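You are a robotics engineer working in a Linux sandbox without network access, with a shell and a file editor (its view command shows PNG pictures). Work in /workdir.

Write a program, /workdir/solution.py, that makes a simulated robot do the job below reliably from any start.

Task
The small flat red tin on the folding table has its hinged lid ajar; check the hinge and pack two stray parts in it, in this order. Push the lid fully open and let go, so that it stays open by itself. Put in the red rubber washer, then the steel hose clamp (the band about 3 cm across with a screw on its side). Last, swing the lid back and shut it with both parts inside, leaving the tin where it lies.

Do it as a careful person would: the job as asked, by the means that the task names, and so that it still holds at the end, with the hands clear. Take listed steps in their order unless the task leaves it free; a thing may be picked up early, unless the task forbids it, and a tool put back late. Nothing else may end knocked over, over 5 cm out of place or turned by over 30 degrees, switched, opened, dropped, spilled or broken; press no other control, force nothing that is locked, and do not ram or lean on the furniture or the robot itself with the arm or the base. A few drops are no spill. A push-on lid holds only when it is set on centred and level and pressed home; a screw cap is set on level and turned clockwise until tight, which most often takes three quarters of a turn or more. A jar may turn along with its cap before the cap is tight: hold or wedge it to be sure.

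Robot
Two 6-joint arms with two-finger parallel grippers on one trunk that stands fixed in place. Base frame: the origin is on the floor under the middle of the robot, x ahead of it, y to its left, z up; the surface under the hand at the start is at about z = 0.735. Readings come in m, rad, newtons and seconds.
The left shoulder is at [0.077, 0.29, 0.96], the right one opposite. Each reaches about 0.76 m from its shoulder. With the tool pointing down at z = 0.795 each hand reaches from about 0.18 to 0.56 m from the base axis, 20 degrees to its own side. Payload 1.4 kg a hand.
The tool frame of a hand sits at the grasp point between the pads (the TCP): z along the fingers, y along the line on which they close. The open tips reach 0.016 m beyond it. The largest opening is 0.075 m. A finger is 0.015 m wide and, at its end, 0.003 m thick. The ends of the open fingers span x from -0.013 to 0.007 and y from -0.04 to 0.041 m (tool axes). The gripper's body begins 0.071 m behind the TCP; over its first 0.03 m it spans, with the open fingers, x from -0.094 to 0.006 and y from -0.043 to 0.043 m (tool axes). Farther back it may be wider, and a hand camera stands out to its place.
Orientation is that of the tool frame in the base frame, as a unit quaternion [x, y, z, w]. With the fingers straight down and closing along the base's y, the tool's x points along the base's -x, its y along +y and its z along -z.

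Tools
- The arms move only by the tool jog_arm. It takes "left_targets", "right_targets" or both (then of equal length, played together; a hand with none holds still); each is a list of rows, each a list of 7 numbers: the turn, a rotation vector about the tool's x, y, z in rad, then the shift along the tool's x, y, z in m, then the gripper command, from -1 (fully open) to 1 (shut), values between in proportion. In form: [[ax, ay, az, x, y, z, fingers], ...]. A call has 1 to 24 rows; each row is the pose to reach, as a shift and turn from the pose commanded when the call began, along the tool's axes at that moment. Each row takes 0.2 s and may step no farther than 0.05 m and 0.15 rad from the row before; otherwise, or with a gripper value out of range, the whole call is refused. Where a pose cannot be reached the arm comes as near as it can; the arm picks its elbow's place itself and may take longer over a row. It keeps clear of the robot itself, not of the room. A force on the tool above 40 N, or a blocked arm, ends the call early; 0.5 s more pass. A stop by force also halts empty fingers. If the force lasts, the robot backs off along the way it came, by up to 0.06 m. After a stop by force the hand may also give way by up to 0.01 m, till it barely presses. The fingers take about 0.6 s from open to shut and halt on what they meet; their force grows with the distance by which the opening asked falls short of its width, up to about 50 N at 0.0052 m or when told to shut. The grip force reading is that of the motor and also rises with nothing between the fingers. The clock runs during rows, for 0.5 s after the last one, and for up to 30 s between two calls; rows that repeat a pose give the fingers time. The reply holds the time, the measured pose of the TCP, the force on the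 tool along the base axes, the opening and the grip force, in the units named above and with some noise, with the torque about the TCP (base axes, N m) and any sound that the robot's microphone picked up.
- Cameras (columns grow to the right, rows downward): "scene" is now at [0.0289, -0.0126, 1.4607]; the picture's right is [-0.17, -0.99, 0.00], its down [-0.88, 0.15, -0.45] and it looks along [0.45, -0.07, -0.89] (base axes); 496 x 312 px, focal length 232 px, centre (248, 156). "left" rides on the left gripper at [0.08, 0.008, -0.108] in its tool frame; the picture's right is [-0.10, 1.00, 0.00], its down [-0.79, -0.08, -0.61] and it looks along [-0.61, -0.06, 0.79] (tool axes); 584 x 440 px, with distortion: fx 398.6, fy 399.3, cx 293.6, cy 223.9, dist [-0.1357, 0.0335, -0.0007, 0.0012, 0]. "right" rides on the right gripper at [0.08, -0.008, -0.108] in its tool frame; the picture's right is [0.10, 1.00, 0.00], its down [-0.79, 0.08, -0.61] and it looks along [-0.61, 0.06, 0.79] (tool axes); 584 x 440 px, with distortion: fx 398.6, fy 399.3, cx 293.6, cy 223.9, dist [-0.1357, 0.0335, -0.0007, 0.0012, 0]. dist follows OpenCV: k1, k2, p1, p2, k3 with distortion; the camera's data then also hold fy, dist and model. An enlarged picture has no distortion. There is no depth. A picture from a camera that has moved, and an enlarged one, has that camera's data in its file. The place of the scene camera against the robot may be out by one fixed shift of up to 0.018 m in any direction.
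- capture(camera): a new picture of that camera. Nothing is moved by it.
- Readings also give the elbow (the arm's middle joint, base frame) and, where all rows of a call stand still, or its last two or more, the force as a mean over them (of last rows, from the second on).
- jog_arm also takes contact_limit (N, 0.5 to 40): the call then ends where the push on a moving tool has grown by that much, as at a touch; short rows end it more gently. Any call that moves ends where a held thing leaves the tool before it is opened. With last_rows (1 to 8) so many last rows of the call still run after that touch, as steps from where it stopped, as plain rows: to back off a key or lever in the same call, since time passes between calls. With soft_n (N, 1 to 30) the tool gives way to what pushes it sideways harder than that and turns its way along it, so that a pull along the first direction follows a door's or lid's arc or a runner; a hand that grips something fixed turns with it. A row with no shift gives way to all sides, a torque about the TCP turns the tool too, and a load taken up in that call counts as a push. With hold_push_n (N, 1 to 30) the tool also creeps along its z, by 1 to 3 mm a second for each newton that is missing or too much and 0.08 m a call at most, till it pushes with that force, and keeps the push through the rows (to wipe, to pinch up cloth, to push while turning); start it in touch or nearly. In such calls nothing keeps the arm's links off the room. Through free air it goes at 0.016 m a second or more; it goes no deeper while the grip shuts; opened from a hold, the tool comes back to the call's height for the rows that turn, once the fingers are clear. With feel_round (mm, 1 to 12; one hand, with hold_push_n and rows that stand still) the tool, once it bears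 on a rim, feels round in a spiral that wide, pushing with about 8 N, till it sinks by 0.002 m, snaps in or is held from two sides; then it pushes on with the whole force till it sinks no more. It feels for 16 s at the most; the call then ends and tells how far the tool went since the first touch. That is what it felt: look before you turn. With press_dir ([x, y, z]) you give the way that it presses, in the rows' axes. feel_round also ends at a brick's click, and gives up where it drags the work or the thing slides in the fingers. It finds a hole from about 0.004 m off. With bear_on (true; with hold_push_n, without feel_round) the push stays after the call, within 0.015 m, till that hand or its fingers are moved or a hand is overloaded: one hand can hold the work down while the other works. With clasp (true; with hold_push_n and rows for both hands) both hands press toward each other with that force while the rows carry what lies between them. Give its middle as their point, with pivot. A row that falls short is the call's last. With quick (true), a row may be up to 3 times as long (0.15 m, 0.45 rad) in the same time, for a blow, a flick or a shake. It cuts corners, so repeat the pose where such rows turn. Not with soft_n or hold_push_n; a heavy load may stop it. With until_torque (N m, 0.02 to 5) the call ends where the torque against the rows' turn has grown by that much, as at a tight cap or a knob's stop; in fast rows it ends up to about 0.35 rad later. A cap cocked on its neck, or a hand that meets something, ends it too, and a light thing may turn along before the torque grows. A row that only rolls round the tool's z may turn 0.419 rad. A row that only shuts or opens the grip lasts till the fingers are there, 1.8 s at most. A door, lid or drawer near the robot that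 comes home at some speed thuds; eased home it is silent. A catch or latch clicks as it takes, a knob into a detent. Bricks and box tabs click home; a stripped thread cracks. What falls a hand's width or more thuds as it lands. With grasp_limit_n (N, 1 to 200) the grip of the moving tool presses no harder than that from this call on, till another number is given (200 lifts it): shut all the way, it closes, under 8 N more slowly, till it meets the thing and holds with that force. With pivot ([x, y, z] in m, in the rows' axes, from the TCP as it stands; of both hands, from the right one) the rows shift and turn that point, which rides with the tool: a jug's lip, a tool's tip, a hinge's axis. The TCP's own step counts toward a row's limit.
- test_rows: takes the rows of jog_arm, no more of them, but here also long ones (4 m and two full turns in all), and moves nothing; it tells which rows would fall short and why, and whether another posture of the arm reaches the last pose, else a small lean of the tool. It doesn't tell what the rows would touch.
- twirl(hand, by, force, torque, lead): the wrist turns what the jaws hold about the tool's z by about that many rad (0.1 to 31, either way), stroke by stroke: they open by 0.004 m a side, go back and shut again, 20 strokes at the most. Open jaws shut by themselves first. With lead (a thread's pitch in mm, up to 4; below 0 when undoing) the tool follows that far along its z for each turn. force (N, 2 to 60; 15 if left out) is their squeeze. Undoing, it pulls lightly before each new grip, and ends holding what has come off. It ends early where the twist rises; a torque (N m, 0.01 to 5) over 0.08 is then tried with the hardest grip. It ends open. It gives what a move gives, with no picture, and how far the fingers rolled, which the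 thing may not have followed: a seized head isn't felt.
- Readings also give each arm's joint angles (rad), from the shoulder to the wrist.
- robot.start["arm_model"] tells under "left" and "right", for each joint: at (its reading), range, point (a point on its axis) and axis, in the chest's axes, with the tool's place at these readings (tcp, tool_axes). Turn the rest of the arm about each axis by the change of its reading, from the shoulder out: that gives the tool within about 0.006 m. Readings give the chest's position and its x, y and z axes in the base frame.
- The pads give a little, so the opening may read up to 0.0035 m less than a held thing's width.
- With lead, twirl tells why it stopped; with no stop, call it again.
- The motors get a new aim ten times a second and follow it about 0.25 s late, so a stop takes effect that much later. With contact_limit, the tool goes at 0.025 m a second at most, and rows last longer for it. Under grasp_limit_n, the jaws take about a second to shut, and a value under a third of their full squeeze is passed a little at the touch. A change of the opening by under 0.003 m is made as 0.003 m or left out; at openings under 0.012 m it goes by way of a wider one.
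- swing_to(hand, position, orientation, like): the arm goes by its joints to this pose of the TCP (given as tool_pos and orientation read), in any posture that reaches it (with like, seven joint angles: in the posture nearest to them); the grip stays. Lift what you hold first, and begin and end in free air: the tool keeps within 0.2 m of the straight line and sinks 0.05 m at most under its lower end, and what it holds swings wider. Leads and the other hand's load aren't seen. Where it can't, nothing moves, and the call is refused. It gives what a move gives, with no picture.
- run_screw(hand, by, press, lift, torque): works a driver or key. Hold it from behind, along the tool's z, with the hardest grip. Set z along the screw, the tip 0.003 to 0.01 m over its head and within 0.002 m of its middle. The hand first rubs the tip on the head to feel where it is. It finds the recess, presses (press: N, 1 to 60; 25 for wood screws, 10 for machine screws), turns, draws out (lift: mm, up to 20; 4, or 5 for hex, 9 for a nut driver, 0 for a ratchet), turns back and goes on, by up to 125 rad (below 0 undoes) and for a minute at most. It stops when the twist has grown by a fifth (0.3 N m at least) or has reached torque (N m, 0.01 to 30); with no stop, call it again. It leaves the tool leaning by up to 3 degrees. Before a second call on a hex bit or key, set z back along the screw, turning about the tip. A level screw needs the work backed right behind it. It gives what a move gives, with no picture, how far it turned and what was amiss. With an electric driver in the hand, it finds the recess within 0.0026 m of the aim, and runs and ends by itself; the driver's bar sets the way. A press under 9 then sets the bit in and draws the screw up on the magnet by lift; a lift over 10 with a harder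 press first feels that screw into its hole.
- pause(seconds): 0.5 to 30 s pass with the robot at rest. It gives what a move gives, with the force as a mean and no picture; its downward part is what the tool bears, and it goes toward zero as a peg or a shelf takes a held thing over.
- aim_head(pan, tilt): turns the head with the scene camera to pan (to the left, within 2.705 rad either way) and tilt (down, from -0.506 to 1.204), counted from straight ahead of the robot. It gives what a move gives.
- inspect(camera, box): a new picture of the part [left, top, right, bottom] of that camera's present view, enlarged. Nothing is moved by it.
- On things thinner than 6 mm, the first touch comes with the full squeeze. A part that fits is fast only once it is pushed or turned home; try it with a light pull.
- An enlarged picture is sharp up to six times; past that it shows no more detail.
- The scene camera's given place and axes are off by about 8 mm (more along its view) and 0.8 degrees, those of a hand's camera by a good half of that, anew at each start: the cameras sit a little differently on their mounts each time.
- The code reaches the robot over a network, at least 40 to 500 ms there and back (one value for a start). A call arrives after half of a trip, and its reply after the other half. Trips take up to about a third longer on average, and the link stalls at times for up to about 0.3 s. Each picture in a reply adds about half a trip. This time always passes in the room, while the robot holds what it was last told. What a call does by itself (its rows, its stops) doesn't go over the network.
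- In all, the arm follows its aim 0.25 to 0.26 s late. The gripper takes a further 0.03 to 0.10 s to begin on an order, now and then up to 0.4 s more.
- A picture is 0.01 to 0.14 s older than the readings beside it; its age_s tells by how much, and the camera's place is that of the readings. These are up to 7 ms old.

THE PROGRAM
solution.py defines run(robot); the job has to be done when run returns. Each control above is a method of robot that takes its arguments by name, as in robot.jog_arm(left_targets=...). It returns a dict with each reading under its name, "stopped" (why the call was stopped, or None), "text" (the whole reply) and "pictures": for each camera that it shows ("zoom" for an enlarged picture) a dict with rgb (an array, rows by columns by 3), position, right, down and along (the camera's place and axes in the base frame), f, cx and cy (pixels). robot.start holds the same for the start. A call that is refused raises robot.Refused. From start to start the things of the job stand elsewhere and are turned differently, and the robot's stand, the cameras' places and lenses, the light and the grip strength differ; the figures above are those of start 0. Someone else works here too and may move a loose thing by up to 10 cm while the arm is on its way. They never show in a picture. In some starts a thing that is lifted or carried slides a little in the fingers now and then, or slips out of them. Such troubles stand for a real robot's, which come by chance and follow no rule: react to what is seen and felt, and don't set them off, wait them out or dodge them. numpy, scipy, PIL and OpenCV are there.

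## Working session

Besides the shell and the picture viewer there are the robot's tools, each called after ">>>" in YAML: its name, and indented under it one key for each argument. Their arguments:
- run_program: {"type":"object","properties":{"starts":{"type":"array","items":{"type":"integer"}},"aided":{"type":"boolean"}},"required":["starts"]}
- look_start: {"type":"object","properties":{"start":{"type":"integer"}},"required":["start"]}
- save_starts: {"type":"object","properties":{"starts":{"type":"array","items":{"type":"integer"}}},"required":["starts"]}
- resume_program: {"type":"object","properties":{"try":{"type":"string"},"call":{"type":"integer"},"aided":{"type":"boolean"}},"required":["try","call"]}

Start 0 reads:
time_s: 0.0
left_tool_pos: [0.3098, 0.1265, 1.007]
left_orientation: [0.002, 1.0, 0.001, 0.004]
left_force: [-0.2, -0.1, -0.1]
left_torque: [-0.01, 0.01, -0.02]
left_grip_width: 0.0749
left_gripper_force: 0.0
left_joint angles: [0.536, 0.267, 0.0, 1.412, 1.456, 1.576, 0.532]
left_elbow: [0.1369, 0.2539, 1.2149]
right_tool_pos: [0.3599, -0.16, 0.9448]
right_orientation: [-0.001, 1.0, 0.005, 0.0]
right_force: [-0.6, 0.0, -0.2]
right_torque: [-0.02, -0.02, -0.02]
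right_grip_width: 0.0749
right_gripper_force: 0.1
right_joint angles: [0.384, 0.384, 0.0, 1.504, 1.25, 1.562, 0.38]
right_elbow: [0.1701, -0.2551, 1.2051]
chest position: [-0.0, -0.0002, 0.9601]
chest axes: [[1.0, -0.0002, 0.0], [0.0002, 1.0, 0.0], [0.0, 0.0, 1.0]]
head pan, tilt: [-0.166, 1.101]
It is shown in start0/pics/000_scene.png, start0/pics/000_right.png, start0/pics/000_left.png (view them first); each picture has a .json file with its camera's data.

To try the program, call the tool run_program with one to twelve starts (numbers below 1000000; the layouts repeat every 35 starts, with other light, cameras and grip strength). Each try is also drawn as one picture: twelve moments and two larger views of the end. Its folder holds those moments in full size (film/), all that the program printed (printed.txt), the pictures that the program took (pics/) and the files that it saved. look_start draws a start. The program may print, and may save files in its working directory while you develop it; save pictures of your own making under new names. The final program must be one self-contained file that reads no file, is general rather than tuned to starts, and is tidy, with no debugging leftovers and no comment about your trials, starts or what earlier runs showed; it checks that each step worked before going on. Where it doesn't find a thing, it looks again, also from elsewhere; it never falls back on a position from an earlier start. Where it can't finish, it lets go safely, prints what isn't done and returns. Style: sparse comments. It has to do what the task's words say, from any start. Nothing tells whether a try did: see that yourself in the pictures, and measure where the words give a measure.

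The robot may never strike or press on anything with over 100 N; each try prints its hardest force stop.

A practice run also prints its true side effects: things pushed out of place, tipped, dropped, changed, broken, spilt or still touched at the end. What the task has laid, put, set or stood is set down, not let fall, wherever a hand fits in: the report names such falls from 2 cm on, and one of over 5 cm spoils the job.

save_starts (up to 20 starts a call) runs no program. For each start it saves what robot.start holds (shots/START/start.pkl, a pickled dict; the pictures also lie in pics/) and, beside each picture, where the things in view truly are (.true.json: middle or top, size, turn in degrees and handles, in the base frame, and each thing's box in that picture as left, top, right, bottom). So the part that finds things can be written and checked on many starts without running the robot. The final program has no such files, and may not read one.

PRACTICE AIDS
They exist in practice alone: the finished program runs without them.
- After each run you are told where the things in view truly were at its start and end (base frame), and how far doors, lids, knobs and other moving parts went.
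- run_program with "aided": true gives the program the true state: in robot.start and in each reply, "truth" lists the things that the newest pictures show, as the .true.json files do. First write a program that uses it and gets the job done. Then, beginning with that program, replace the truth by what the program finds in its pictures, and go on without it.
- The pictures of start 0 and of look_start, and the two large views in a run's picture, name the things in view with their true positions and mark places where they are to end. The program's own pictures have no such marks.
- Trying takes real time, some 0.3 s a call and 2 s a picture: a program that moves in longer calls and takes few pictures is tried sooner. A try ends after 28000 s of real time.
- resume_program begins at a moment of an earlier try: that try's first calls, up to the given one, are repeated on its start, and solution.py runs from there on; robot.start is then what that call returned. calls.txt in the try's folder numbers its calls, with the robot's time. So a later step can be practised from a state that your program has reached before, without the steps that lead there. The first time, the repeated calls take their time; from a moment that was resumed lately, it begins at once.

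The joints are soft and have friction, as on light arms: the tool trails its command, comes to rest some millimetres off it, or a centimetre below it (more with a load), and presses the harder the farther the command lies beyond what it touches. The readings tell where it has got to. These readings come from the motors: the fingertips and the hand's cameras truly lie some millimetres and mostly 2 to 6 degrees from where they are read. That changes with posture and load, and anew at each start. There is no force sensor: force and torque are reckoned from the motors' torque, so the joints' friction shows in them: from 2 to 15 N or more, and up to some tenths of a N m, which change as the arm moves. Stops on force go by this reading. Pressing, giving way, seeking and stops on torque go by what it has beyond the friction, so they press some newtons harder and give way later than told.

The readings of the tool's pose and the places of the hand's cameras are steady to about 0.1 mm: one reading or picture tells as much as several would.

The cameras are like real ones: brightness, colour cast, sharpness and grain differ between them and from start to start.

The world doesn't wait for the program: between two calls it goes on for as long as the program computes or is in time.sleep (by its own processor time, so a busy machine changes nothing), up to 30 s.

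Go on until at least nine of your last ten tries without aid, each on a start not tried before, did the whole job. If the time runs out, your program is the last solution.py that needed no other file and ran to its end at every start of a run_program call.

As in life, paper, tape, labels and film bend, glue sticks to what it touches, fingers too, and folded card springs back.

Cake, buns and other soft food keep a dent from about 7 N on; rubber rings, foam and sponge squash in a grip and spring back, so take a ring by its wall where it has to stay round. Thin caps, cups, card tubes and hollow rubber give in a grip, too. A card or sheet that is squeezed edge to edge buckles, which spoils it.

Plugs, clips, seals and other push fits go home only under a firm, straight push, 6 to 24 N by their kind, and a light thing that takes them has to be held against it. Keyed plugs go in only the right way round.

```bash
cd /workdir; ls -laR . | head -50; cat start0/pics/*.json; nproc; python3 -c "import cv2, scipy, numpy; print(cv2.__version__, scipy.__version__, numpy.__version__)"; pip list 2>/dev/null
```

```text
.:
total 16
drwxr-xr-x  4 agent agent 4096 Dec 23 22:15 .
drwxr-xr-x 22 root  root  4096 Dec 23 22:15 ..
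drwxr-xr-x  2 agent agent 4096 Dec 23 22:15 pics
drwxr-xr-x  3 agent agent 4096 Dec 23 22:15 start0

./pics:
total 8
drwxr-xr-x 2 agent agent 4096 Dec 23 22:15 .
drwxr-xr-x 4 agent agent 4096 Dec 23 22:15 ..

./start0:
total 12
drwxr-xr-x 3 agent agent 4096 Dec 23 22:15 .
drwxr-xr-x 4 agent agent 4096 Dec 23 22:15 ..
drwxr-xr-x 2 agent agent 4096 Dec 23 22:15 pics

./start0/pics:
total 972
drwxr-xr-x 2 agent agent   4096 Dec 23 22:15 .
drwxr-xr-x 3 agent agent   4096 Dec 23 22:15 ..
-rw-r--r-- 1 agent agent    275 Jan  1  1970 000_left.json
-rw-r--r-- 1 agent agent 375503 Jan  1  1970 000_left.png
-rw-r--r-- 1 agent agent    276 Jan  1  1970 000_right.json
-rw-r--r-- 1 agent agent 336943 Jan  1  1970 000_right.png
-rw-r--r-- 1 agent agent    200 Jan  1  1970 000_scene.json
-rw-r--r-- 1 agent agent 256755 Jan  1  1970 000_scene.png
{"position": [0.23, 0.1341, 1.1147], "right": [0.0998, 0.995, 0.0005], "down": [0.7823, -0.0787, 0.6178], "along": [0.6148, -0.0613, -0.7863], "f": 398.6, "cx": 293.6, "cy": 223.9, "fy": 399.3, "dist": [-0.1357, 0.0335, -0.0007, 0.0012, 0], "model": "radial", "age_s": 0.034}{"position": [0.281, -0.1686, 1.0519], "right": [-0.1009, 0.9949, 0.0072], "down": [0.7872, 0.0754, 0.612], "along": [0.6083, 0.0674, -0.7908], "f": 398.6, "cx": 293.6, "cy": 223.9, "fy": 399.3, "dist": [-0.1357, 0.0335, -0.0007, 0.0012, 0], "model": "radial", "age_s": 0.047}{"position": [0.0289, -0.0126, 1.4607], "right": [-0.1654, -0.9862, 0.0], "down": [-0.8794, 0.1474, -0.4526], "along": [0.4464, -0.0748, -0.8917], "f": 231.6, "cx": 248.0, "cy": 156.0, "age_s": 0.031}2
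4.12.0 1.16.1 2.3.5
```

View /workdir/start0/pics/000_scene.png

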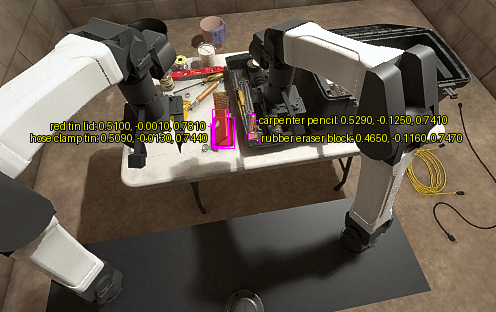

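View /workdir/start0/pics/000_right.png

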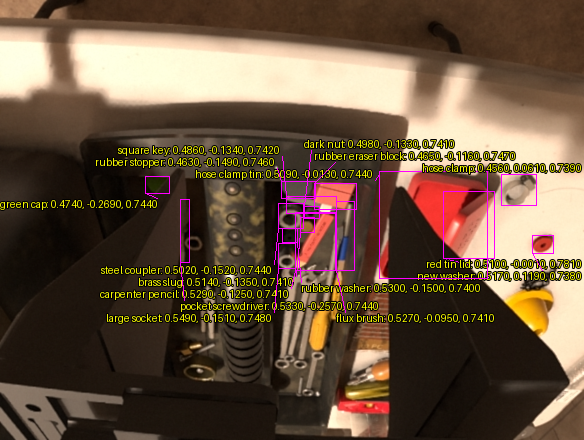

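View /workdir/start0/pics/000_left.png

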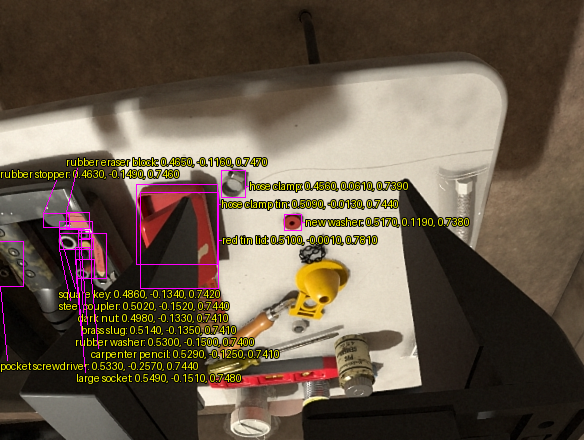

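>>> save_starts:
  starts: [0,1,2,3,4,5,6,7,8,9,10,11,12,13,14,15,16,17,18,19]

```text
shots/0: start.pkl, pics/000_scene.true.json, pics/000_right.true.json, pics/000_left.true.json
shots/1: start.pkl, pics/000_scene.true.json, pics/000_right.true.json, pics/000_left.true.json
shots/2: start.pkl, pics/000_scene.true.json, pics/000_right.true.json, pics/000_left.true.json
shots/3: start.pkl, pics/000_scene.true.json, pics/000_right.true.json, pics/000_left.true.json
shots/4: start.pkl, pics/000_scene.true.json, pics/000_right.true.json, pics/000_left.true.json
shots/5: start.pkl, pics/000_scene.true.json, pics/000_right.true.json, pics/000_left.true.json
shots/6: start.pkl, pics/000_scene.true.json, pics/000_right.true.json, pics/000_left.true.json
shots/7: start.pkl, pics/000_scene.true.json, pics/000_right.true.json, pics/000_left.true.json
shots/8: start.pkl, pics/000_scene.true.json, pics/000_right.true.json, pics/000_left.true.json
shots/9: start.pkl, pics/000_scene.true.json, pics/000_right.true.json, pics/000_left.true.json
shots/10: start.pkl, pics/000_scene.true.json, pics/000_right.true.json, pics/000_left.true.json
shots/11: start.pkl, pics/000_scene.true.json, pics/000_right.true.json, pics/000_left.true.json
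shots/12: start.pkl, pics/000_scene.true.json, pics/000_right.true.json, pics/000_left.true.json
shots/13: start.pkl, pics/000_scene.true.json, pics/000_right.true.json, pics/000_left.true.json
shots/14: start.pkl, pics/000_scene.true.json, pics/000_right.true.json, pics/000_left.true.json
shots/15: start.pkl, pics/000_scene.true.json, pics/000_right.true.json, pics/000_left.true.json
shots/16: start.pkl, pics/000_scene.true.json, pics/000_right.true.json, pics/000_left.true.json
shots/17: start.pkl, pics/000_scene.true.json, pics/000_right.true.json, pics/000_left.true.json
shots/18: start.pkl, pics/000_scene.true.json, pics/000_right.true.json, pics/000_left.true.json
shots/19: start.pkl, pics/000_scene.true.json, pics/000_right.true.json, pics/000_left.true.json
```

>>> look_start:
  start: 1

```text
time_s: 0.0
left_tool_pos: [0.295, 0.2666, 0.9671]
left_orientation: [-0.001, 1.0, 0.004, 0.008]
left_force: [-0.2, 0.4, -0.2]
left_torque: [0.03, 0.01, 0.0]
left_grip_width: 0.0749
left_gripper_force: 0.0
left_joint angles: [0.124, 0.023, 0.0, 1.854, 1.253, 1.58, 0.126]
left_elbow: [0.0861, 0.2969, 1.2239]
right_tool_pos: [0.269, -0.0435, 0.9447]
right_orientation: [-0.002, 1.0, -0.003, 0.0]
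right_force: [-0.5, 0.0, 0.2]
right_torque: [0.0, -0.03, 0.01]
right_grip_width: 0.0749
right_gripper_force: 0.1
right_joint angles: [0.794, 0.347, 0.0, 1.555, 1.243, 1.576, 0.791]
right_elbow: [0.1371, -0.2221, 1.208]
chest position: [0.0001, 0.0001, 0.96]
chest axes: [[1.0, 0.0, 0.0], [0.0, 1.0, 0.0], [0.0, 0.0, 1.0]]
head pan, tilt: [0.182, 1.201]
pictures: runs/002_start1/pics/000_scene.png, runs/002_start1/pics/000_right.png, runs/002_start1/pics/000_left.png
```

>>> save_starts:
  starts: [20,21,22,23,24,25,26,27,28,29,30,31,32,33,34]

```text
shots/20: start.pkl, pics/000_scene.true.json, pics/000_right.true.json, pics/000_left.true.json
shots/21: start.pkl, pics/000_scene.true.json, pics/000_right.true.json, pics/000_left.true.json
shots/22: start.pkl, pics/000_scene.true.json, pics/000_right.true.json, pics/000_left.true.json
shots/23: start.pkl, pics/000_scene.true.json, pics/000_right.true.json, pics/000_left.true.json
shots/24: start.pkl, pics/000_scene.true.json, pics/000_right.true.json, pics/000_left.true.json
shots/25: start.pkl, pics/000_scene.true.json, pics/000_right.true.json, pics/000_left.true.json
shots/26: start.pkl, pics/000_scene.true.json, pics/000_right.true.json, pics/000_left.true.json
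shots/27: start.pkl, pics/000_scene.true.json, pics/000_right.true.json, pics/000_left.true.json
shots/28: start.pkl, pics/000_scene.true.json, pics/000_right.true.json, pics/000_left.true.json
shots/29: start.pkl, pics/000_scene.true.json, pics/000_right.true.json, pics/000_left.true.json
shots/30: start.pkl, pics/000_scene.true.json, pics/000_right.true.json, pics/000_left.true.json
shots/31: start.pkl, pics/000_scene.true.json, pics/000_right.true.json, pics/000_left.true.json
shots/32: start.pkl, pics/000_scene.true.json, pics/000_right.true.json, pics/000_left.true.json
shots/33: start.pkl, pics/000_scene.true.json, pics/000_right.true.json, pics/000_left.true.json
shots/34: start.pkl, pics/000_scene.true.json, pics/000_right.true.json, pics/000_left.true.json
```

```bash
cd /workdir; ls shots/0 shots/0/pics; cat shots/0/pics/000_left.true.json; echo; python3 -c "
import pickle
d=pickle.load(open('shots/0/start.pkl','rb'))
for k,v in d.items():
    if k=='pictures':
        for c,p in v.items(): print(c,{a:(b if a!='rgb' else b.shape) for a,b in p.items()})
    else: print(k,v)
"
```

```text
shots/0:
pics
start.pkl

shots/0/pics:
000_left.json
000_left.png
000_left.true.json
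000_right.json
000_right.png
000_right.true.json
000_scene.json
000_scene.png
000_scene.true.json
{"time_s": 0.0, "things": [{"name": "red tin lid", "centre": [0.51, -0.001, 0.781], "handles": [[0.508, -0.029, 0.806]], "moves": "turns", "axis": [-1.0, 0.07, 0.0], "pivot": [0.512, 0.024, 0.754], "now": 44.7, "shut_open": [0.0, 130.0], "box": [140, 192, 218, 288]}, {"name": "new washer", "centre": [0.517, 0.119, 0.738], "size": [0.021, 0.021, 0.006], "yaw": -90.0, "tilt": 0, "foot_top_z": [0.735, 0.741], "box": [284, 214, 301, 230]}, {"name": "hose clamp tin", "centre": [0.509, -0.013, 0.744], "size": [0.12, 0.072, 0.018], "yaw": -4.0, "tilt": 0, "foot_top_z": [0.735, 0.753], "box": [136, 184, 217, 264]}, {"name": "hose clamp", "centre": [0.456, 0.061, 0.739], "size": [0.03, 0.024, 0.009], "yaw": 143.0, "tilt": 0, "foot_top_z": [0.735, 0.744], "box": [221, 170, 245, 197]}, {"name": "rubber stopper", "centre": [0.463, -0.149, 0.746], "size": [0.029, 0.029, 0.016], "yaw": 0.0, "tilt": 0, "foot_top_z": [0.738, 0.754], "box": [43, 213, 69, 227]}, {"name": "rubber eraser block", "centre": [0.465, -0.116, 0.747], "size": [0.031, 0.03, 0.018], "yaw": -10.0, "tilt": 0, "foot_top_z": [0.738, 0.756], "box": [66, 212, 89, 228]}, {"name": "square key", "centre": [0.486, -0.134, 0.742], "size": [0.047, 0.011, 0.009], "yaw": -101.0, "tilt": 0, "foot_top_z": [0.738, 0.747], "box": [59, 221, 92, 233]}, {"name": "steel coupler", "centre": [0.502, -0.152, 0.744], "size": [0.022, 0.022, 0.013], "yaw": 0.0, "tilt": 0, "foot_top_z": [0.738, 0.751], "box": [59, 229, 81, 249]}, {"name": "dark nut", "centre": [0.498, -0.133, 0.741], "size": [0.014, 0.012, 0.006], "yaw": 0.0, "tilt": 0, "foot_top_z": [0.738, 0.744], "box": [78, 230, 89, 239]}, {"name": "green cap", "centre": [0.474, -0.269, 0.744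], "size": [0.032, 0.032, 0.012], "yaw": 0.0, "tilt": 0, "foot_top_z": [0.738, 0.75]}, {"name": "brass slug", "centre": [0.514, -0.135, 0.741], "size": [0.013, 0.013, 0.007], "yaw": 0.0, "tilt": 0, "foot_top_z": [0.738, 0.745], "box": [81, 238, 93, 249]}, {"name": "rubber washer", "centre": [0.53, -0.15, 0.74], "size": [0.016, 0.015, 0.005], "yaw": 0.0, "tilt": 0, "foot_top_z": [0.738, 0.743], "box": [75, 247, 89, 259]}, {"name": "carpenter pencil", "centre": [0.529, -0.125, 0.741], "size": [0.065, 0.012, 0.006], "yaw": -18.0, "tilt": 0, "foot_top_z": [0.738, 0.744], "box": [91, 233, 106, 278]}, {"name": "pocket screwdriver", "centre": [0.533, -0.257, 0.744], "size": [0.08, 0.011, 0.013], "yaw": -4.0, "tilt": 30, "foot_top_z": [0.735, 0.752], "box": [-8, 241, 23, 286]}, {"name": "flux brush", "centre": [0.527, -0.095, 0.741], "size": [0.086, 0.007, 0.007], "yaw": 3.0, "tilt": 0, "foot_top_z": [0.738, 0.745]}, {"name": "large socket", "centre": [0.549, -0.151, 0.748], "size": [0.017, 0.017, 0.02], "yaw": 0.0, "tilt": 0, "foot_top_z": [0.738, 0.758], "box": [76, 259, 94, 278]}]}
stopped None
text time_s: 0.0
left_tool_pos: [0.3098, 0.1265, 1.007]
left_orientation: [0.002, 1.0, 0.001, 0.004]
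left_force: [-0.2, -0.1, -0.1]
left_torque: [-0.01, 0.01, -0.02]
left_grip_width: 0.0749
left_gripper_force: 0.0
left_joint angles: [0.536, 0.267, 0.0, 1.412, 1.456, 1.576, 0.532]
left_elbow: [0.1369, 0.2539, 1.2149]
right_tool_pos: [0.3599, -0.16, 0.9448]
right_orientation: [-0.001, 1.0, 0.005, 0.0]
right_force: [-0.6, 0.0, -0.2]
right_torque: [-0.02, -0.02, -0.02]
right_grip_width: 0.0749
right_gripper_force: 0.1
right_joint angles: [0.384, 0.384, 0.0, 1.504, 1.25, 1.562, 0.38]
right_elbow: [0.1701, -0.2551, 1.2051]
chest position: [-0.0, -0.0002, 0.9601]
chest axes: [[1.0, -0.0002, 0.0], [0.0002, 1.0, 0.0], [0.0, 0.0, 1.0]]
head pan, tilt: [-0.166, 1.101]
time_s 0.0
left_tool_pos [0.3098, 0.1265, 1.007]
left_orientation [0.002, 1.0, 0.001, 0.004]
left_force [-0.2, -0.1, -0.1]
left_torque [-0.01, 0.01, -0.02]
left_grip_width 0.0749
left_gripper_force 0.0
left_joint angles [0.536, 0.267, 0.0, 1.412, 1.456, 1.576, 0.532]
left_elbow [0.1369, 0.2539, 1.2149]
right_tool_pos [0.3599, -0.16, 0.9448]
right_orientation [-0.001, 1.0, 0.005, 0.0]
right_force [-0.6, 0.0, -0.2]
right_torque [-0.02, -0.02, -0.02]
right_grip_width 0.0749
right_gripper_force 0.1
right_joint angles [0.384, 0.384, 0.0, 1.504, 1.25, 1.562, 0.38]
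right_elbow [0.1701, -0.2551, 1.2051]
chest position [-0.0, -0.0002, 0.9601]
chest axes [[1.0, -0.0002, 0.0], [0.0002, 1.0, 0.0], [0.0, 0.0, 1.0]]
head pan, tilt [-0.166, 1.101]
scene {'position': array([ 0.0289, -0.0126,  1.4607]), 'right': array([-0.1654, -0.9862,  0.    ]), 'down': array([-0.8794,  0.1474, -0.4526]), 'along': array([ 0.4464, -0.0748, -0.8917]), 'f': 231.6, 'cx': 248.0, 'cy': 156.0, 'age_s': 0.031, 'rgb': (312, 496, 3)}
right {'position': array([ 0.281 , -0.1686,  1.0519]), 'right': array([-0.1009,  0.9949,  0.0072]), 'down': array([0.7872, 0.0754, 0.612 ]), 'along': array([ 0.6083,  0.0674, -0.7908]), 'f': 398.6, 'cx': 293.6, 'cy': 223.9, 'fy': 399.3, 'dist': array([-0.1357,  0.0335, -0.0007,  0.0012,  0.    ]), 'model': 'radial', 'age_s': 0.047, 'rgb': (440, 584, 3)}
left {'position': array([0.23  , 0.1341, 1.1147]), 'right': array([9.98e-02, 9.95e-01, 5.00e-04]), 'down': array([ 0.7823, -0.0787,  0.6178]), 'along': array([ 0.6148, -0.0613, -0.7863]), 'f': 398.6, 'cx': 293.6, 'cy': 223.9, 'fy': 399.3, 'dist': array([-0.1357,  0.0335, -0.0007,  0.0012,  0.    ]), 'model': 'radial', 'age_s': 0.034, 'rgb': (440, 584, 3)}
arm_model {'left': {'at': [0.53617, 0.26773, 0.0, 1.41162, 1.4563, 1.57638, 0.53302], 'range': [[-2.58309, 3.01942], [-1.53589, 2.05949], [0.0, 0.0], [0.03491, 3.05433], [-1.53589, 1.53589], [0.03491, 3.10669], [-2.05949, 2.05949]], 'point': [[0.06, 0.3, -0.0409], [0.0772, 0.2898, 0.0], [0.0772, 0.2898, 0.0], [0.1372, 0.2541, 0.2546], [0.3522, 0.1264, 0.2877], [0.3865, 0.106, 0.214], [0.3529, 0.1262, 0.1784]], 'axis': [[0.0, 0.0, -1.0], [0.5108, 0.8597, 0.0], [0.0, 0.0, 0.0], [0.5108, 0.8597, 0.0], [0.5108, 0.8597, 0.0], [0.8597, -0.5108, 0.006], [-0.008, -0.0017, 1.0]], 'slides': [False, False, False, False, False, False, False], 'tcp':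 [0.3099, 0.1266, 0.0471], 'tool_axes': [[-1.0, 0.0031, -0.008], [0.0031, 1.0, 0.0017], [0.008, 0.0017, -1.0]]}, 'right': {'at': [0.38345, 0.38467, 0.0, 1.50447, 1.24931, 1.56242, 0.38101], 'range': [[-2.58309, 3.01942], [-1.53589, 2.05949], [0.0, 0.0], [0.03491, 3.05433], [-1.53589, 1.53589], [0.03491, 3.10669], [-2.05949, 2.05949]], 'point': [[0.06, -0.3, -0.0409], [0.0785, -0.2925, 0.0], [0.0785, -0.2925, 0.0], [0.1704, -0.2554, 0.2447], [0.4036, -0.1613, 0.225], [0.4405, -0.1465, 0.1511], [0.4038, -0.161, 0.1157]], 'axis': [[0.0, 0.0, 1.0], [-0.3742, 0.9274, 0.0], [0.0, 0.0, 0.0], [-0.3742, 0.9274, 0.0], [-0.3742, 0.9274, 0.0], [-0.9274, -0.3742, -0.0032], [-0.0002, 0.009, -1.0]], 'slides': [False, False, False, False, False, False, False], 'tcp': [0.3598, -0.1599, -0.0153], 'tool_axes': [[-1.0, -0.0026, 0.0002], [-0.0026, 1.0, 0.009], [-0.0002, 0.009, -1.0]]}}
```

View /workdir/runs/002_start1/pics/000_scene.png

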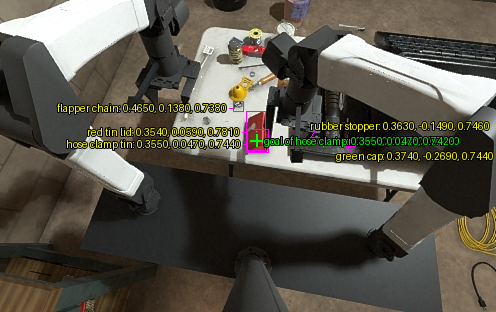

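```bash
cd /workdir; mkdir -p dev; cat > dev/tab.py <<'E'
import json,pickle,numpy as np
names=set()
for s in range(35):
    T={}
    for c in ['scene','left','right']:
        j=json.load(open(f'shots/{s}/pics/000_{c}.true.json'))
        for t in j['things']:
            T.setdefault(t['name'],t); T[t['name']].setdefault('cams',''); T[t['name']]['cams']+=c[0]
    names|=set(T)
    d=pickle.load(open(f'shots/{s}/start.pkl','rb'))
    l=T.get('red tin lid'); t=T.get('hose clamp tin'); w=T.get('new washer'); h=T.get('hose clamp')
    f=lambda x: None if x is None else (x['centre'],x.get('yaw'),x['cams'])
    print(s,'tin',f(t),'lid',None if l is None else (l['pivot'],l['now']),'w',f(w),'c',f(h))
print(names)
E
python3 dev/tab.py; cat shots/1/pics/000_scene.true.json
```

```text
0 tin ([0.509, -0.013, 0.744], -4.0, 'slr') lid ([0.512, 0.024, 0.754], 44.7) w ([0.517, 0.119, 0.738], -90.0, 'slr') c ([0.456, 0.061, 0.739], 143.0, 'slr')
1 tin ([0.355, 0.047, 0.744], 6.0, 'slr') lid ([0.351, 0.084, 0.754], 44.7) w ([0.337, 0.216, 0.738], 34.0, 'slr') c ([0.385, 0.238, 0.739], 29.0, 'slr')
2 tin ([0.425, -0.134, 0.744], -5.0, 'slr') lid ([0.428, -0.098, 0.754], 45.0) w ([0.371, -0.042, 0.738], -16.0, 'slr') c ([0.481, 0.033, 0.739], 89.0, 'slr')
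3 tin ([0.375, -0.084, 0.744], -5.0, 'slr') lid ([0.378, -0.048, 0.754], 45.0) w ([0.367, 0.145, 0.738], -85.0, 'slr') c ([0.356, -0.006, 0.739], 167.0, 'slr')
4 tin ([0.363, -0.03, 0.744], -136.0, 'slr') lid ([0.389, -0.057, 0.754], 44.7) w ([0.279, 0.127, 0.738], 88.0, 'slr') c ([0.31, 0.165, 0.739], -169.0, 'slr')
5 tin ([0.425, -0.134, 0.744], -5.0, 'slr') lid ([0.428, -0.098, 0.754], 45.0) w ([0.408, -0.016, 0.738], -22.0, 'slr') c ([0.37, 0.154, 0.739], -93.0, 'slr')
6 tin ([0.403, -0.105, 0.744], 9.0, 'slr') lid ([0.397, -0.069, 0.754], 44.7) w ([0.295, -0.003, 0.738], 70.0, 'slr') c ([0.313, 0.045, 0.739], -112.0, 'slr')
7 tin ([0.349, -0.026, 0.744], -120.0, 'slr') lid ([0.381, -0.044, 0.754], 44.7) w ([0.458, 0.085, 0.738], 49.0, 'slr') c ([0.463, 0.131, 0.739], -36.0, 'slr')
8 tin ([0.447, -0.059, 0.744], 5.0, 'slr') lid ([0.444, -0.022, 0.754], 44.7) w ([0.314, 0.222, 0.738], 16.0, 'slr') c ([0.454, 0.121, 0.739], 66.0, 'slr')
9 tin ([0.458, -0.033, 0.744], -19.0, 'slr') lid ([0.47, 0.002, 0.754], 44.7) w ([0.397, 0.109, 0.738], 175.0, 'slr') c ([0.314, 0.132, 0.739], -39.0, 'slr')
10 tin ([0.331, -0.035, 0.744], -142.0, 'slr') lid ([0.354, -0.064, 0.754], 44.7) w ([0.295, 0.074, 0.738], -18.0, 'slr') c ([0.368, 0.132, 0.739], -64.0, 'slr')
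11 tin ([0.367, 0.023, 0.744], -46.0, 'slr') lid ([0.394, 0.049, 0.754], 44.6) w ([0.316, 0.156, 0.738], 169.0, 'slr') c ([0.34, 0.211, 0.739], 131.0, 'slr')
12 tin ([0.425, -0.134, 0.744], -5.0, 'slr') lid ([0.428, -0.098, 0.754], 45.0) w ([0.435, -0.049, 0.738], -51.0, 'slr') c ([0.355, 0.125, 0.739], 138.0, 'slr')
13 tin ([0.369, -0.035, 0.744], 15.0, 'slr') lid ([0.36, 0.001, 0.754], 44.7) w ([0.311, 0.155, 0.738], 109.0, 'slr') c ([0.374, 0.194, 0.739], -71.0, 'slr')
14 tin ([0.401, -0.05, 0.744], -161.0, 'slr') lid ([0.413, -0.085, 0.754], 44.7) w ([0.31, 0.055, 0.738], 172.0, 'slr') c ([0.431, 0.043, 0.739], -54.0, 'slr')
15 tin ([0.425, -0.084, 0.744], -5.0, 'slr') lid ([0.428, -0.048, 0.754], 45.0) w ([0.406, 0.061, 0.738], -56.0, 'slr') c ([0.355, 0.144, 0.739], -1.0, 'slr')
16 tin ([0.457, -0.039, 0.744], -16.0, 'slr') lid ([0.467, -0.003, 0.754], 44.7) w ([0.44, 0.107, 0.738], -73.0, 'slr') c ([0.391, 0.107, 0.739], 61.0, 'slr')
17 tin ([0.464, -0.042, 0.744], 10.0, 'slr') lid ([0.457, -0.006, 0.754], 44.7) w ([0.521, 0.185, 0.738], -32.0, 'slr') c ([0.452, 0.067, 0.739], -104.0, 'slr')
18 tin ([0.482, -0.024, 0.744], -69.0, 'slr') lid ([0.516, -0.011, 0.754], 44.7) w ([0.476, 0.174, 0.738], -112.0, 'slr') c ([0.501, 0.112, 0.739], 96.0, 'slr')
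19 tin ([0.384, -0.016, 0.744], 173.0, 'slr') lid ([0.38, -0.053, 0.754], 44.7) w ([0.459, 0.124, 0.738], -10.0, 'slr') c ([0.51, -0.016, 0.739], 26.0, 'slr')
20 tin ([0.376, -0.038, 0.744], 177.0, 'slr') lid ([0.374, -0.075, 0.754], 44.7) w ([0.378, 0.034, 0.738], 119.0, 'slr') c None
21 tin ([0.385, 0.007, 0.744], -178.0, 'slr') lid ([0.387, -0.03, 0.754], 44.7) w ([0.289, -0.021, 0.738], 118.0, 'slr') c ([0.43, 0.173, 0.739], -48.0, 'slr')
22 tin ([0.403, -0.035, 0.744], 170.0, 'slr') lid ([0.397, -0.072, 0.754], 44.7) w ([0.375, 0.164, 0.738], -54.0, 'slr') c ([0.367, 0.052, 0.739], 161.0, 'slr')
23 tin ([0.411, -0.071, 0.744], -158.0, 'slr') lid ([0.425, -0.105, 0.754], 44.7) w ([0.311, 0.122, 0.738], 8.0, 'slr') c ([0.406, 0.045, 0.739], 161.0, 'slr')
24 tin ([0.375, -0.034, 0.744], -5.0, 'slr') lid ([0.378, 0.002, 0.754], 45.0) w ([0.29, 0.217, 0.738], 129.0, 'slr') c ([0.452, 0.222, 0.739], 3.0, 'slr')
25 tin ([0.397, -0.026, 0.744], 158.0, 'slr') lid ([0.383, -0.06, 0.754], 44.7) w ([0.399, 0.099, 0.738], 94.0, 'slr') c ([0.499, -0.028, 0.739], 113.0, 'slr')
26 tin ([0.375, -0.134, 0.744], -5.0, 'slr') lid ([0.378, -0.098, 0.754], 45.0) w ([0.355, 0.113, 0.738], -166.0, 'slr') c ([0.295, -0.002, 0.739], 109.0, 'slr')
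27 tin ([0.415, -0.021, 0.744], -31.0, 'slr') lid ([0.434, 0.011, 0.754], 44.7) w ([0.472, 0.152, 0.738], 155.0, 'slr') c ([0.552, -0.025, 0.739], 137.0, 'slr')
28 tin ([0.362, 0.038, 0.744], -90.0, 'slr') lid ([0.399, 0.038, 0.754], 44.7) w ([0.471, 0.085, 0.738], -65.0, 'slr') c ([0.327, 0.145, 0.739], 91.0, 'slr')
29 tin ([0.41, -0.066, 0.744], 5.0, 'slr') lid ([0.407, -0.029, 0.754], 44.7) w ([0.44, 0.112, 0.738], 79.0, 'slr') c ([0.525, -0.051, 0.739], 152.0, 'slr')
30 tin ([0.426, -0.022, 0.744], 58.0, 'slr') lid ([0.394, -0.003, 0.754], 44.7) w ([0.365, 0.208, 0.738], 40.0, 'slr') c ([0.548, 0.172, 0.739], -170.0, 'slr')
31 tin ([0.423, 0.024, 0.744], 138.0, 'slr') lid ([0.398, -0.003, 0.754], 44.7) w ([0.478, 0.236, 0.738], -77.0, 'slr') c ([0.433, 0.23, 0.739], -42.0, 'slr')
32 tin ([0.448, -0.005, 0.744], -176.0, 'slr') lid ([0.45, -0.042, 0.754], 44.7) w ([0.423, 0.178, 0.738], -42.0, 'slr') c ([0.419, 0.073, 0.739], -12.0, 'slr')
33 tin ([0.425, -0.084, 0.744], -5.0, 'slr') lid ([0.428, -0.048, 0.754], 45.0) w ([0.361, 0.123, 0.738], -16.0, 'slr') c ([0.332, 0.012, 0.739], 171.0, 'slr')
34 tin ([0.438, 0.009, 0.744], -156.0, 'slr') lid ([0.453, -0.025, 0.754], 44.7) w ([0.44, 0.236, 0.738], 68.0, 'slr') c ([0.329, 0.059, 0.739], -1.0, 'slr')
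{'pocket screwdriver', 'square key', 'rubber washer', 'flux brush', 'hose clamp', 'flapper chain', 'steel ferrule', 'carpenter pencil', 'bagged supply tube', 'hose clamp tin', 'new washer', 'rubber eraser block', 'steel coupler', 'rubber stopper', 'left tool box latch', 'yellow pencil', 'toilet flapper', 'red tin lid', 'dark nut', 'large roller wheel', 'large socket', 'brass slug', 'green cap'}
{"time_s": 0.0, "things": [{"name": "red tin lid", "centre": [0.354, 0.059, 0.781], "handles": [[0.357, 0.032, 0.806]], "moves": "turns", "axis": [-0.99, -0.11, 0.0], "pivot": [0.351, 0.084, 0.754], "now": 44.7, "shut_open": [0.0, 130.0], "box": [246, 111, 265, 150]}, {"name": "new washer", "centre": [0.337, 0.216, 0.738], "size": [0.021, 0.021, 0.006], "yaw": 34.0, "tilt": 0, "foot_top_z": [0.735, 0.741]}, {"name": "hose clamp tin", "centre": [0.355, 0.047, 0.744], "size": [0.12, 0.072, 0.018], "yaw": 6.0, "tilt": 0, "foot_top_z": [0.735, 0.753], "box": [247, 129, 268, 152]}, {"name": "hose clamp", "centre": [0.385, 0.238, 0.739], "size": [0.03, 0.024, 0.009], "yaw": 29.0, "tilt": 0, "foot_top_z": [0.735, 0.744]}, {"name": "rubber eraser block", "centre": [0.365, -0.116, 0.747], "size": [0.031, 0.03, 0.018], "yaw": -10.0, "tilt": 0, "foot_top_z": [0.738, 0.756]}, {"name": "rubber stopper", "centre": [0.363, -0.149, 0.746], "size": [0.029, 0.029, 0.016], "yaw": 0.0, "tilt": 0, "foot_top_z": [0.738, 0.754], "box": [310, 137, 319, 143]}, {"name": "square key", "centre": [0.386, -0.134, 0.742], "size": [0.047, 0.011, 0.009], "yaw": -101.0, "tilt": 0, "foot_top_z": [0.738, 0.747]}, {"name": "dark nut", "centre": [0.398, -0.133, 0.741], "size": [0.014, 0.012, 0.006], "yaw": 0.0, "tilt": 0, "foot_top_z": [0.738, 0.744]}, {"name": "flux brush", "centre": [0.427, -0.095, 0.741], "size": [0.086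, 0.007, 0.007], "yaw": 3.0, "tilt": 0, "foot_top_z": [0.738, 0.745]}, {"name": "steel coupler", "centre": [0.402, -0.152, 0.744], "size": [0.022, 0.022, 0.013], "yaw": 0.0, "tilt": 0, "foot_top_z": [0.738, 0.751]}, {"name": "brass slug", "centre": [0.414, -0.135, 0.741], "size": [0.013, 0.013, 0.007], "yaw": 0.0, "tilt": 0, "foot_top_z": [0.738, 0.745]}, {"name": "carpenter pencil", "centre": [0.429, -0.125, 0.741], "size": [0.065, 0.012, 0.006], "yaw": -18.0, "tilt": 0, "foot_top_z": [0.738, 0.744]}, {"name": "rubber washer", "centre": [0.43, -0.15, 0.74], "size": [0.016, 0.015, 0.005], "yaw": 0.0, "tilt": 0, "foot_top_z": [0.738, 0.743]}, {"name": "flapper chain", "centre": [0.465, 0.138, 0.738], "size": [0.029, 0.037, 0.006], "yaw": -90.0, "tilt": 0, "foot_top_z": [0.735, 0.741], "box": [233, 101, 243, 111]}, {"name": "yellow pencil", "centre": [0.512, -0.091, 0.744], "size": [0.059, 0.008, 0.007], "yaw": -177.0, "tilt": 4, "foot_top_z": [0.738, 0.749]}, {"name": "green cap", "centre": [0.374, -0.269, 0.744], "size": [0.032, 0.032, 0.012], "yaw": 0.0, "tilt": 0, "foot_top_z": [0.738, 0.75], "box": [345, 139, 355, 146]}]}
```

```bash
cd /workdir; cat > dev/mont.py <<'E'
import pickle,numpy as np,cv2
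from PIL import Image
for k,rg in enumerate([range(0,12),range(12,24),range(24,35)]):
    ims=[]
    for s in rg:
        d=pickle.load(open(f'shots/{s}/start.pkl','rb'))
        im=d['pictures']['scene']['rgb'].copy()
        cv2.putText(im,str(s),(5,20),0,0.7,(255,255,0),2)
        ims.append(im)
    while len(ims)<12: ims.append(ims[0]*0)
    Image.fromarray(np.vstack([np.hstack(ims[i*3:i*3+3]) for i in range(4)])).save(f'dev/m{k}.png')
E
python3 dev/mont.py
```

```text
(no output)
```

View /workdir/dev/m0.png

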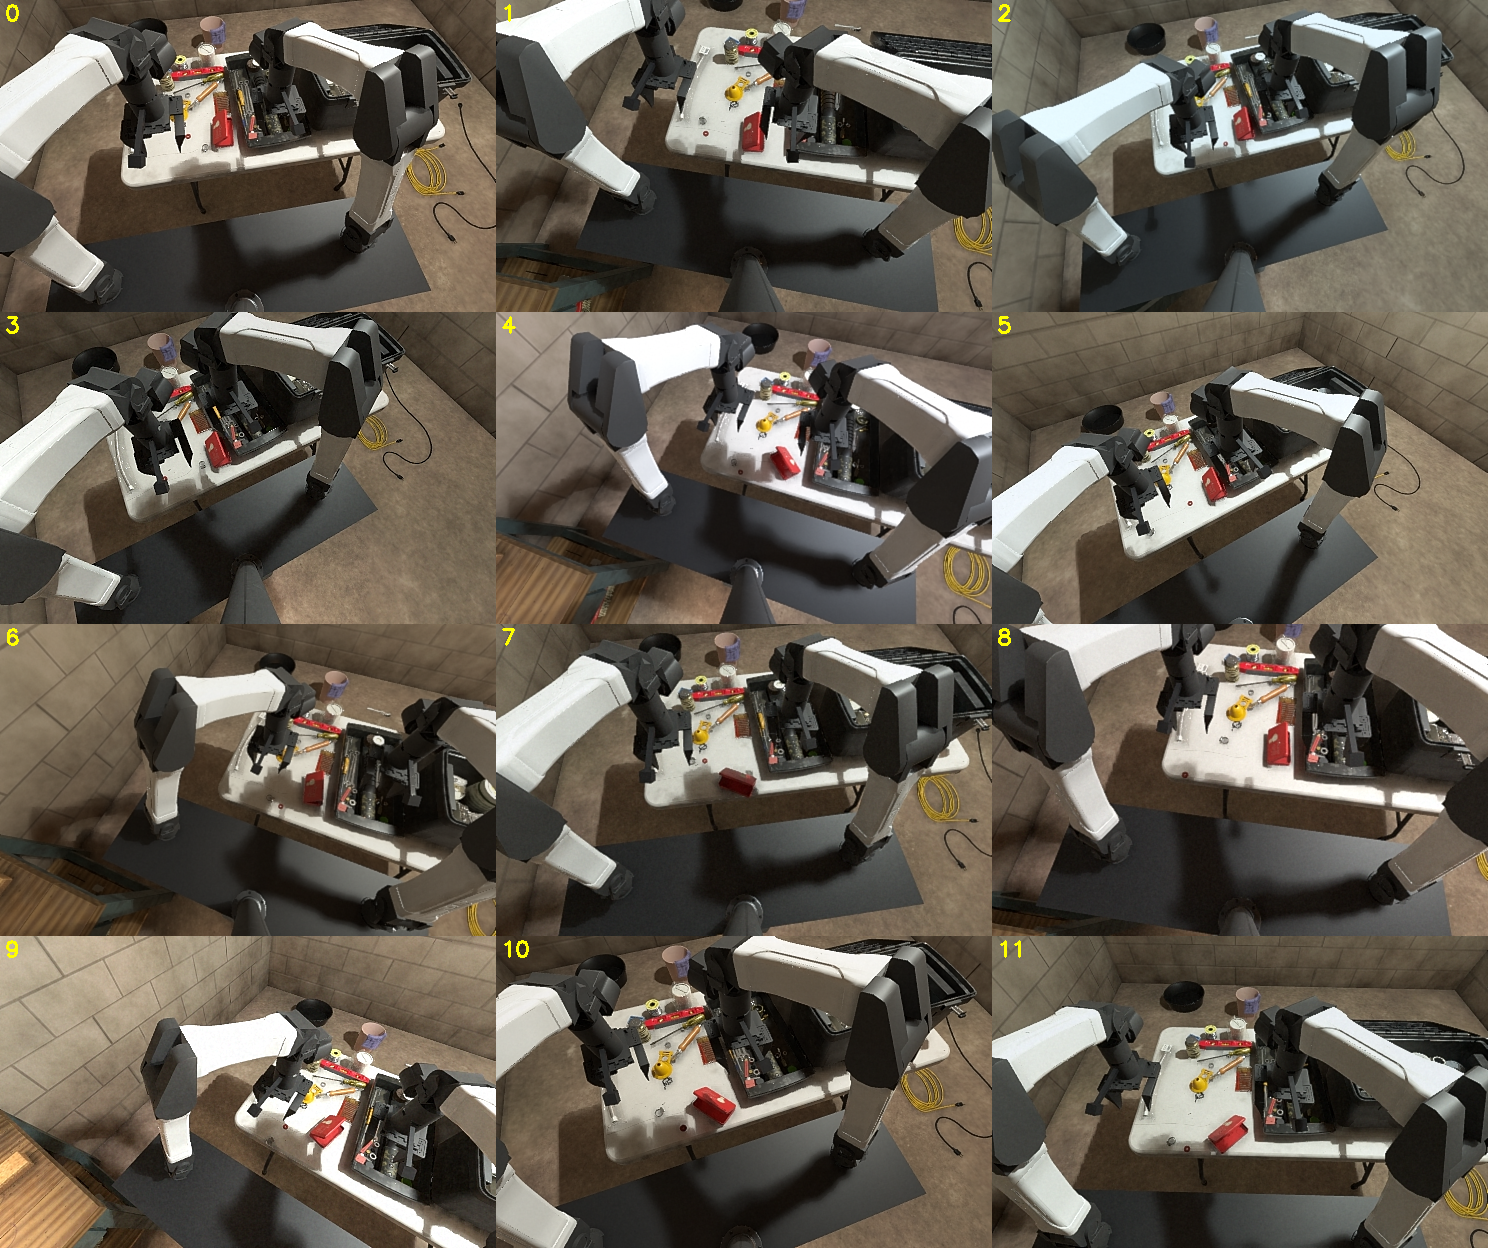

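```bash
cd /workdir; cat > dev/mont2.py <<'E'
import pickle,numpy as np,cv2
from PIL import Image
ims=[]
for s in [2,4,7,18,20,28]:
    d=pickle.load(open(f'shots/{s}/start.pkl','rb'))
    im=d['pictures']['left']['rgb'].copy()
    cv2.putText(im,str(s),(5,20),0,0.7,(255,255,0),2)
    ims.append(im)
Image.fromarray(np.vstack([np.hstack(ims[i*3:i*3+3]) for i in range(2)])).save(f'dev/v.png')
E
python3 dev/mont2.py
```

```text
(no output)
```

View /workdir/dev/v.png

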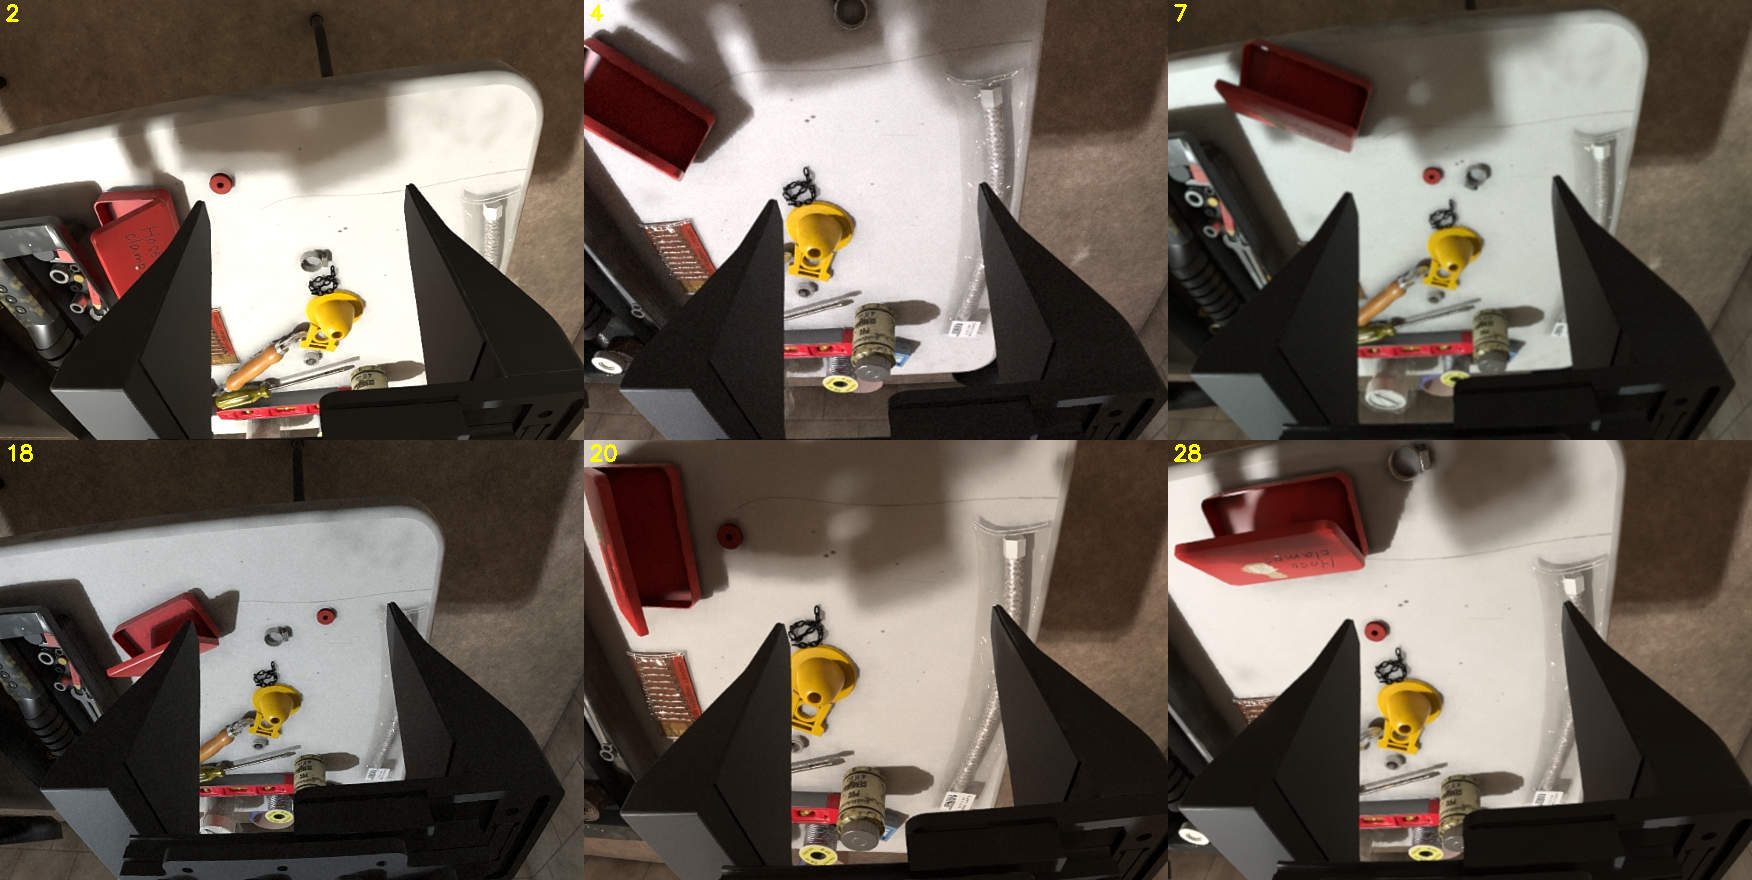

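```bash
cd /workdir; cat > dev/base.py <<'E'
import pickle, time
import numpy as np, cv2
from scipy.spatial.transform import Rotation as Rot

def rv(v): return Rot.from_rotvec(v).as_matrix()
def rlog(R): return Rot.from_matrix(R).as_rotvec()
DOWN=np.diag([-1.,1,-1])
class Log:
    def __init__(s,robot):
        s.r=robot; s.last=robot.start; s.rec=[('start',{},dict(robot.start))]; s.g={'left':-1.,'right':-1.}
    def call(s,name,**k):
        o=getattr(s.r,name)(**k); o=dict(o)
        s.rec.append((name,k,o))
        if 'left_tool_pos' in o: s.last=o
        return o
    def pose(s,h):
        return np.array(s.last[h+'_tool_pos']),Rot.from_quat(s.last[h+'_orientation']).as_matrix()
    def move(s,h,p,R,g=None,v=0.03,w=0.12,**k):
        p0,R0=s.pose(h)
        if g is not None: s.g[h]=g
        d=R0.T@(np.array(p)-p0); a=rlog(R0.T@R)
        n=int(max(1,np.ceil(np.linalg.norm(d)/v),np.ceil(np.linalg.norm(a)/w)))
        while n>24:
            f=24/n
            s.move(h,p0+R0@d*f*0.99,R0@rv(a*f*0.99),v=v,w=w,**k)
            return s.move(h,p,R,v=v,w=w,**k)
        rows=[[*map(float,a*i/n),*map(float,d*i/n),float(s.g[h])] for i in range(1,n+1)]
        o=s.call('jog_arm',**{h+'_targets':rows},**k)
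        p1,R1=s.pose(h)
        print(h,'t',o['time_s'],'err mm',np.round((p1-p)*1e3,1),'deg',np.round(np.degrees(rlog(R1@R.T)),1),'F',o[h+'_force'],o['stopped'],list(o.get('pictures',{})))
        return o
    def save(s,n='rec.pkl'):
        def clean(x):
            if isinstance(x,dict): return {k:clean(v) for k,v in x.items()}
            return x
        pickle.dump([(a,b,clean(c)) for a,b,c in s.rec],open(n,'wb'))
E
cat dev/base.py > solution.py; cat >> solution.py <<'E'
def run(robot):
    L=Log(robot)
    T={t['name']:t for t in robot.start['truth']} if isinstance(robot.start['truth'],list) else None
    print(type(robot.start['truth']), list(robot.start.keys()))
    try:
        if T is None: T={t['name']:t for t in robot.start['truth']['things']}
        c=np.array(T['hose clamp tin']['centre'])
        o=L.move('right',[0.3,-0.3,0.98],DOWN); print(o['text']); print(o.keys())
        for yaw,lean,z in [(0,0,0.9),(0,-25,0.9),(0,-25,0.85),(-40,-10,0.87),(-80,-10,0.87),(40,-10,0.87),(0,0,0.85)]:
            R=rv([0,0,np.radians(yaw)])@rv([0,-np.radians(lean),0])@DOWN
            p=np.array([c[0],c[1],z])+R[:,0]*0.03
            L.move('left',p,R)
            L.move('left',p,R)
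            o=L.call('capture',camera='left')
        print(o['text'],o.keys())
        o=L.call('inspect',camera='left',box=[200,100,400,250]); print(o['text'],{k:(v if k!='rgb' else v.shape) for k,v in o['pictures']['zoom'].items()})
        L.move('left',[0.33,0.15,0.95],DOWN)
        L.call('aim_head',pan=0.1,tilt=1.0)
        L.call('capture',camera='scene')
        o=L.call('inspect',camera='scene',box=[170,90,330,210]); print({k:(v if k!='rgb' else v.shape) for k,v in o['pictures']['zoom'].items()})
        print(L.call('test_rows',left_targets=[[0,0,0,-0.3,-0.2,0.15,-1]])['text'])
    finally:
        L.save()
E
```

```text
(no output)
```

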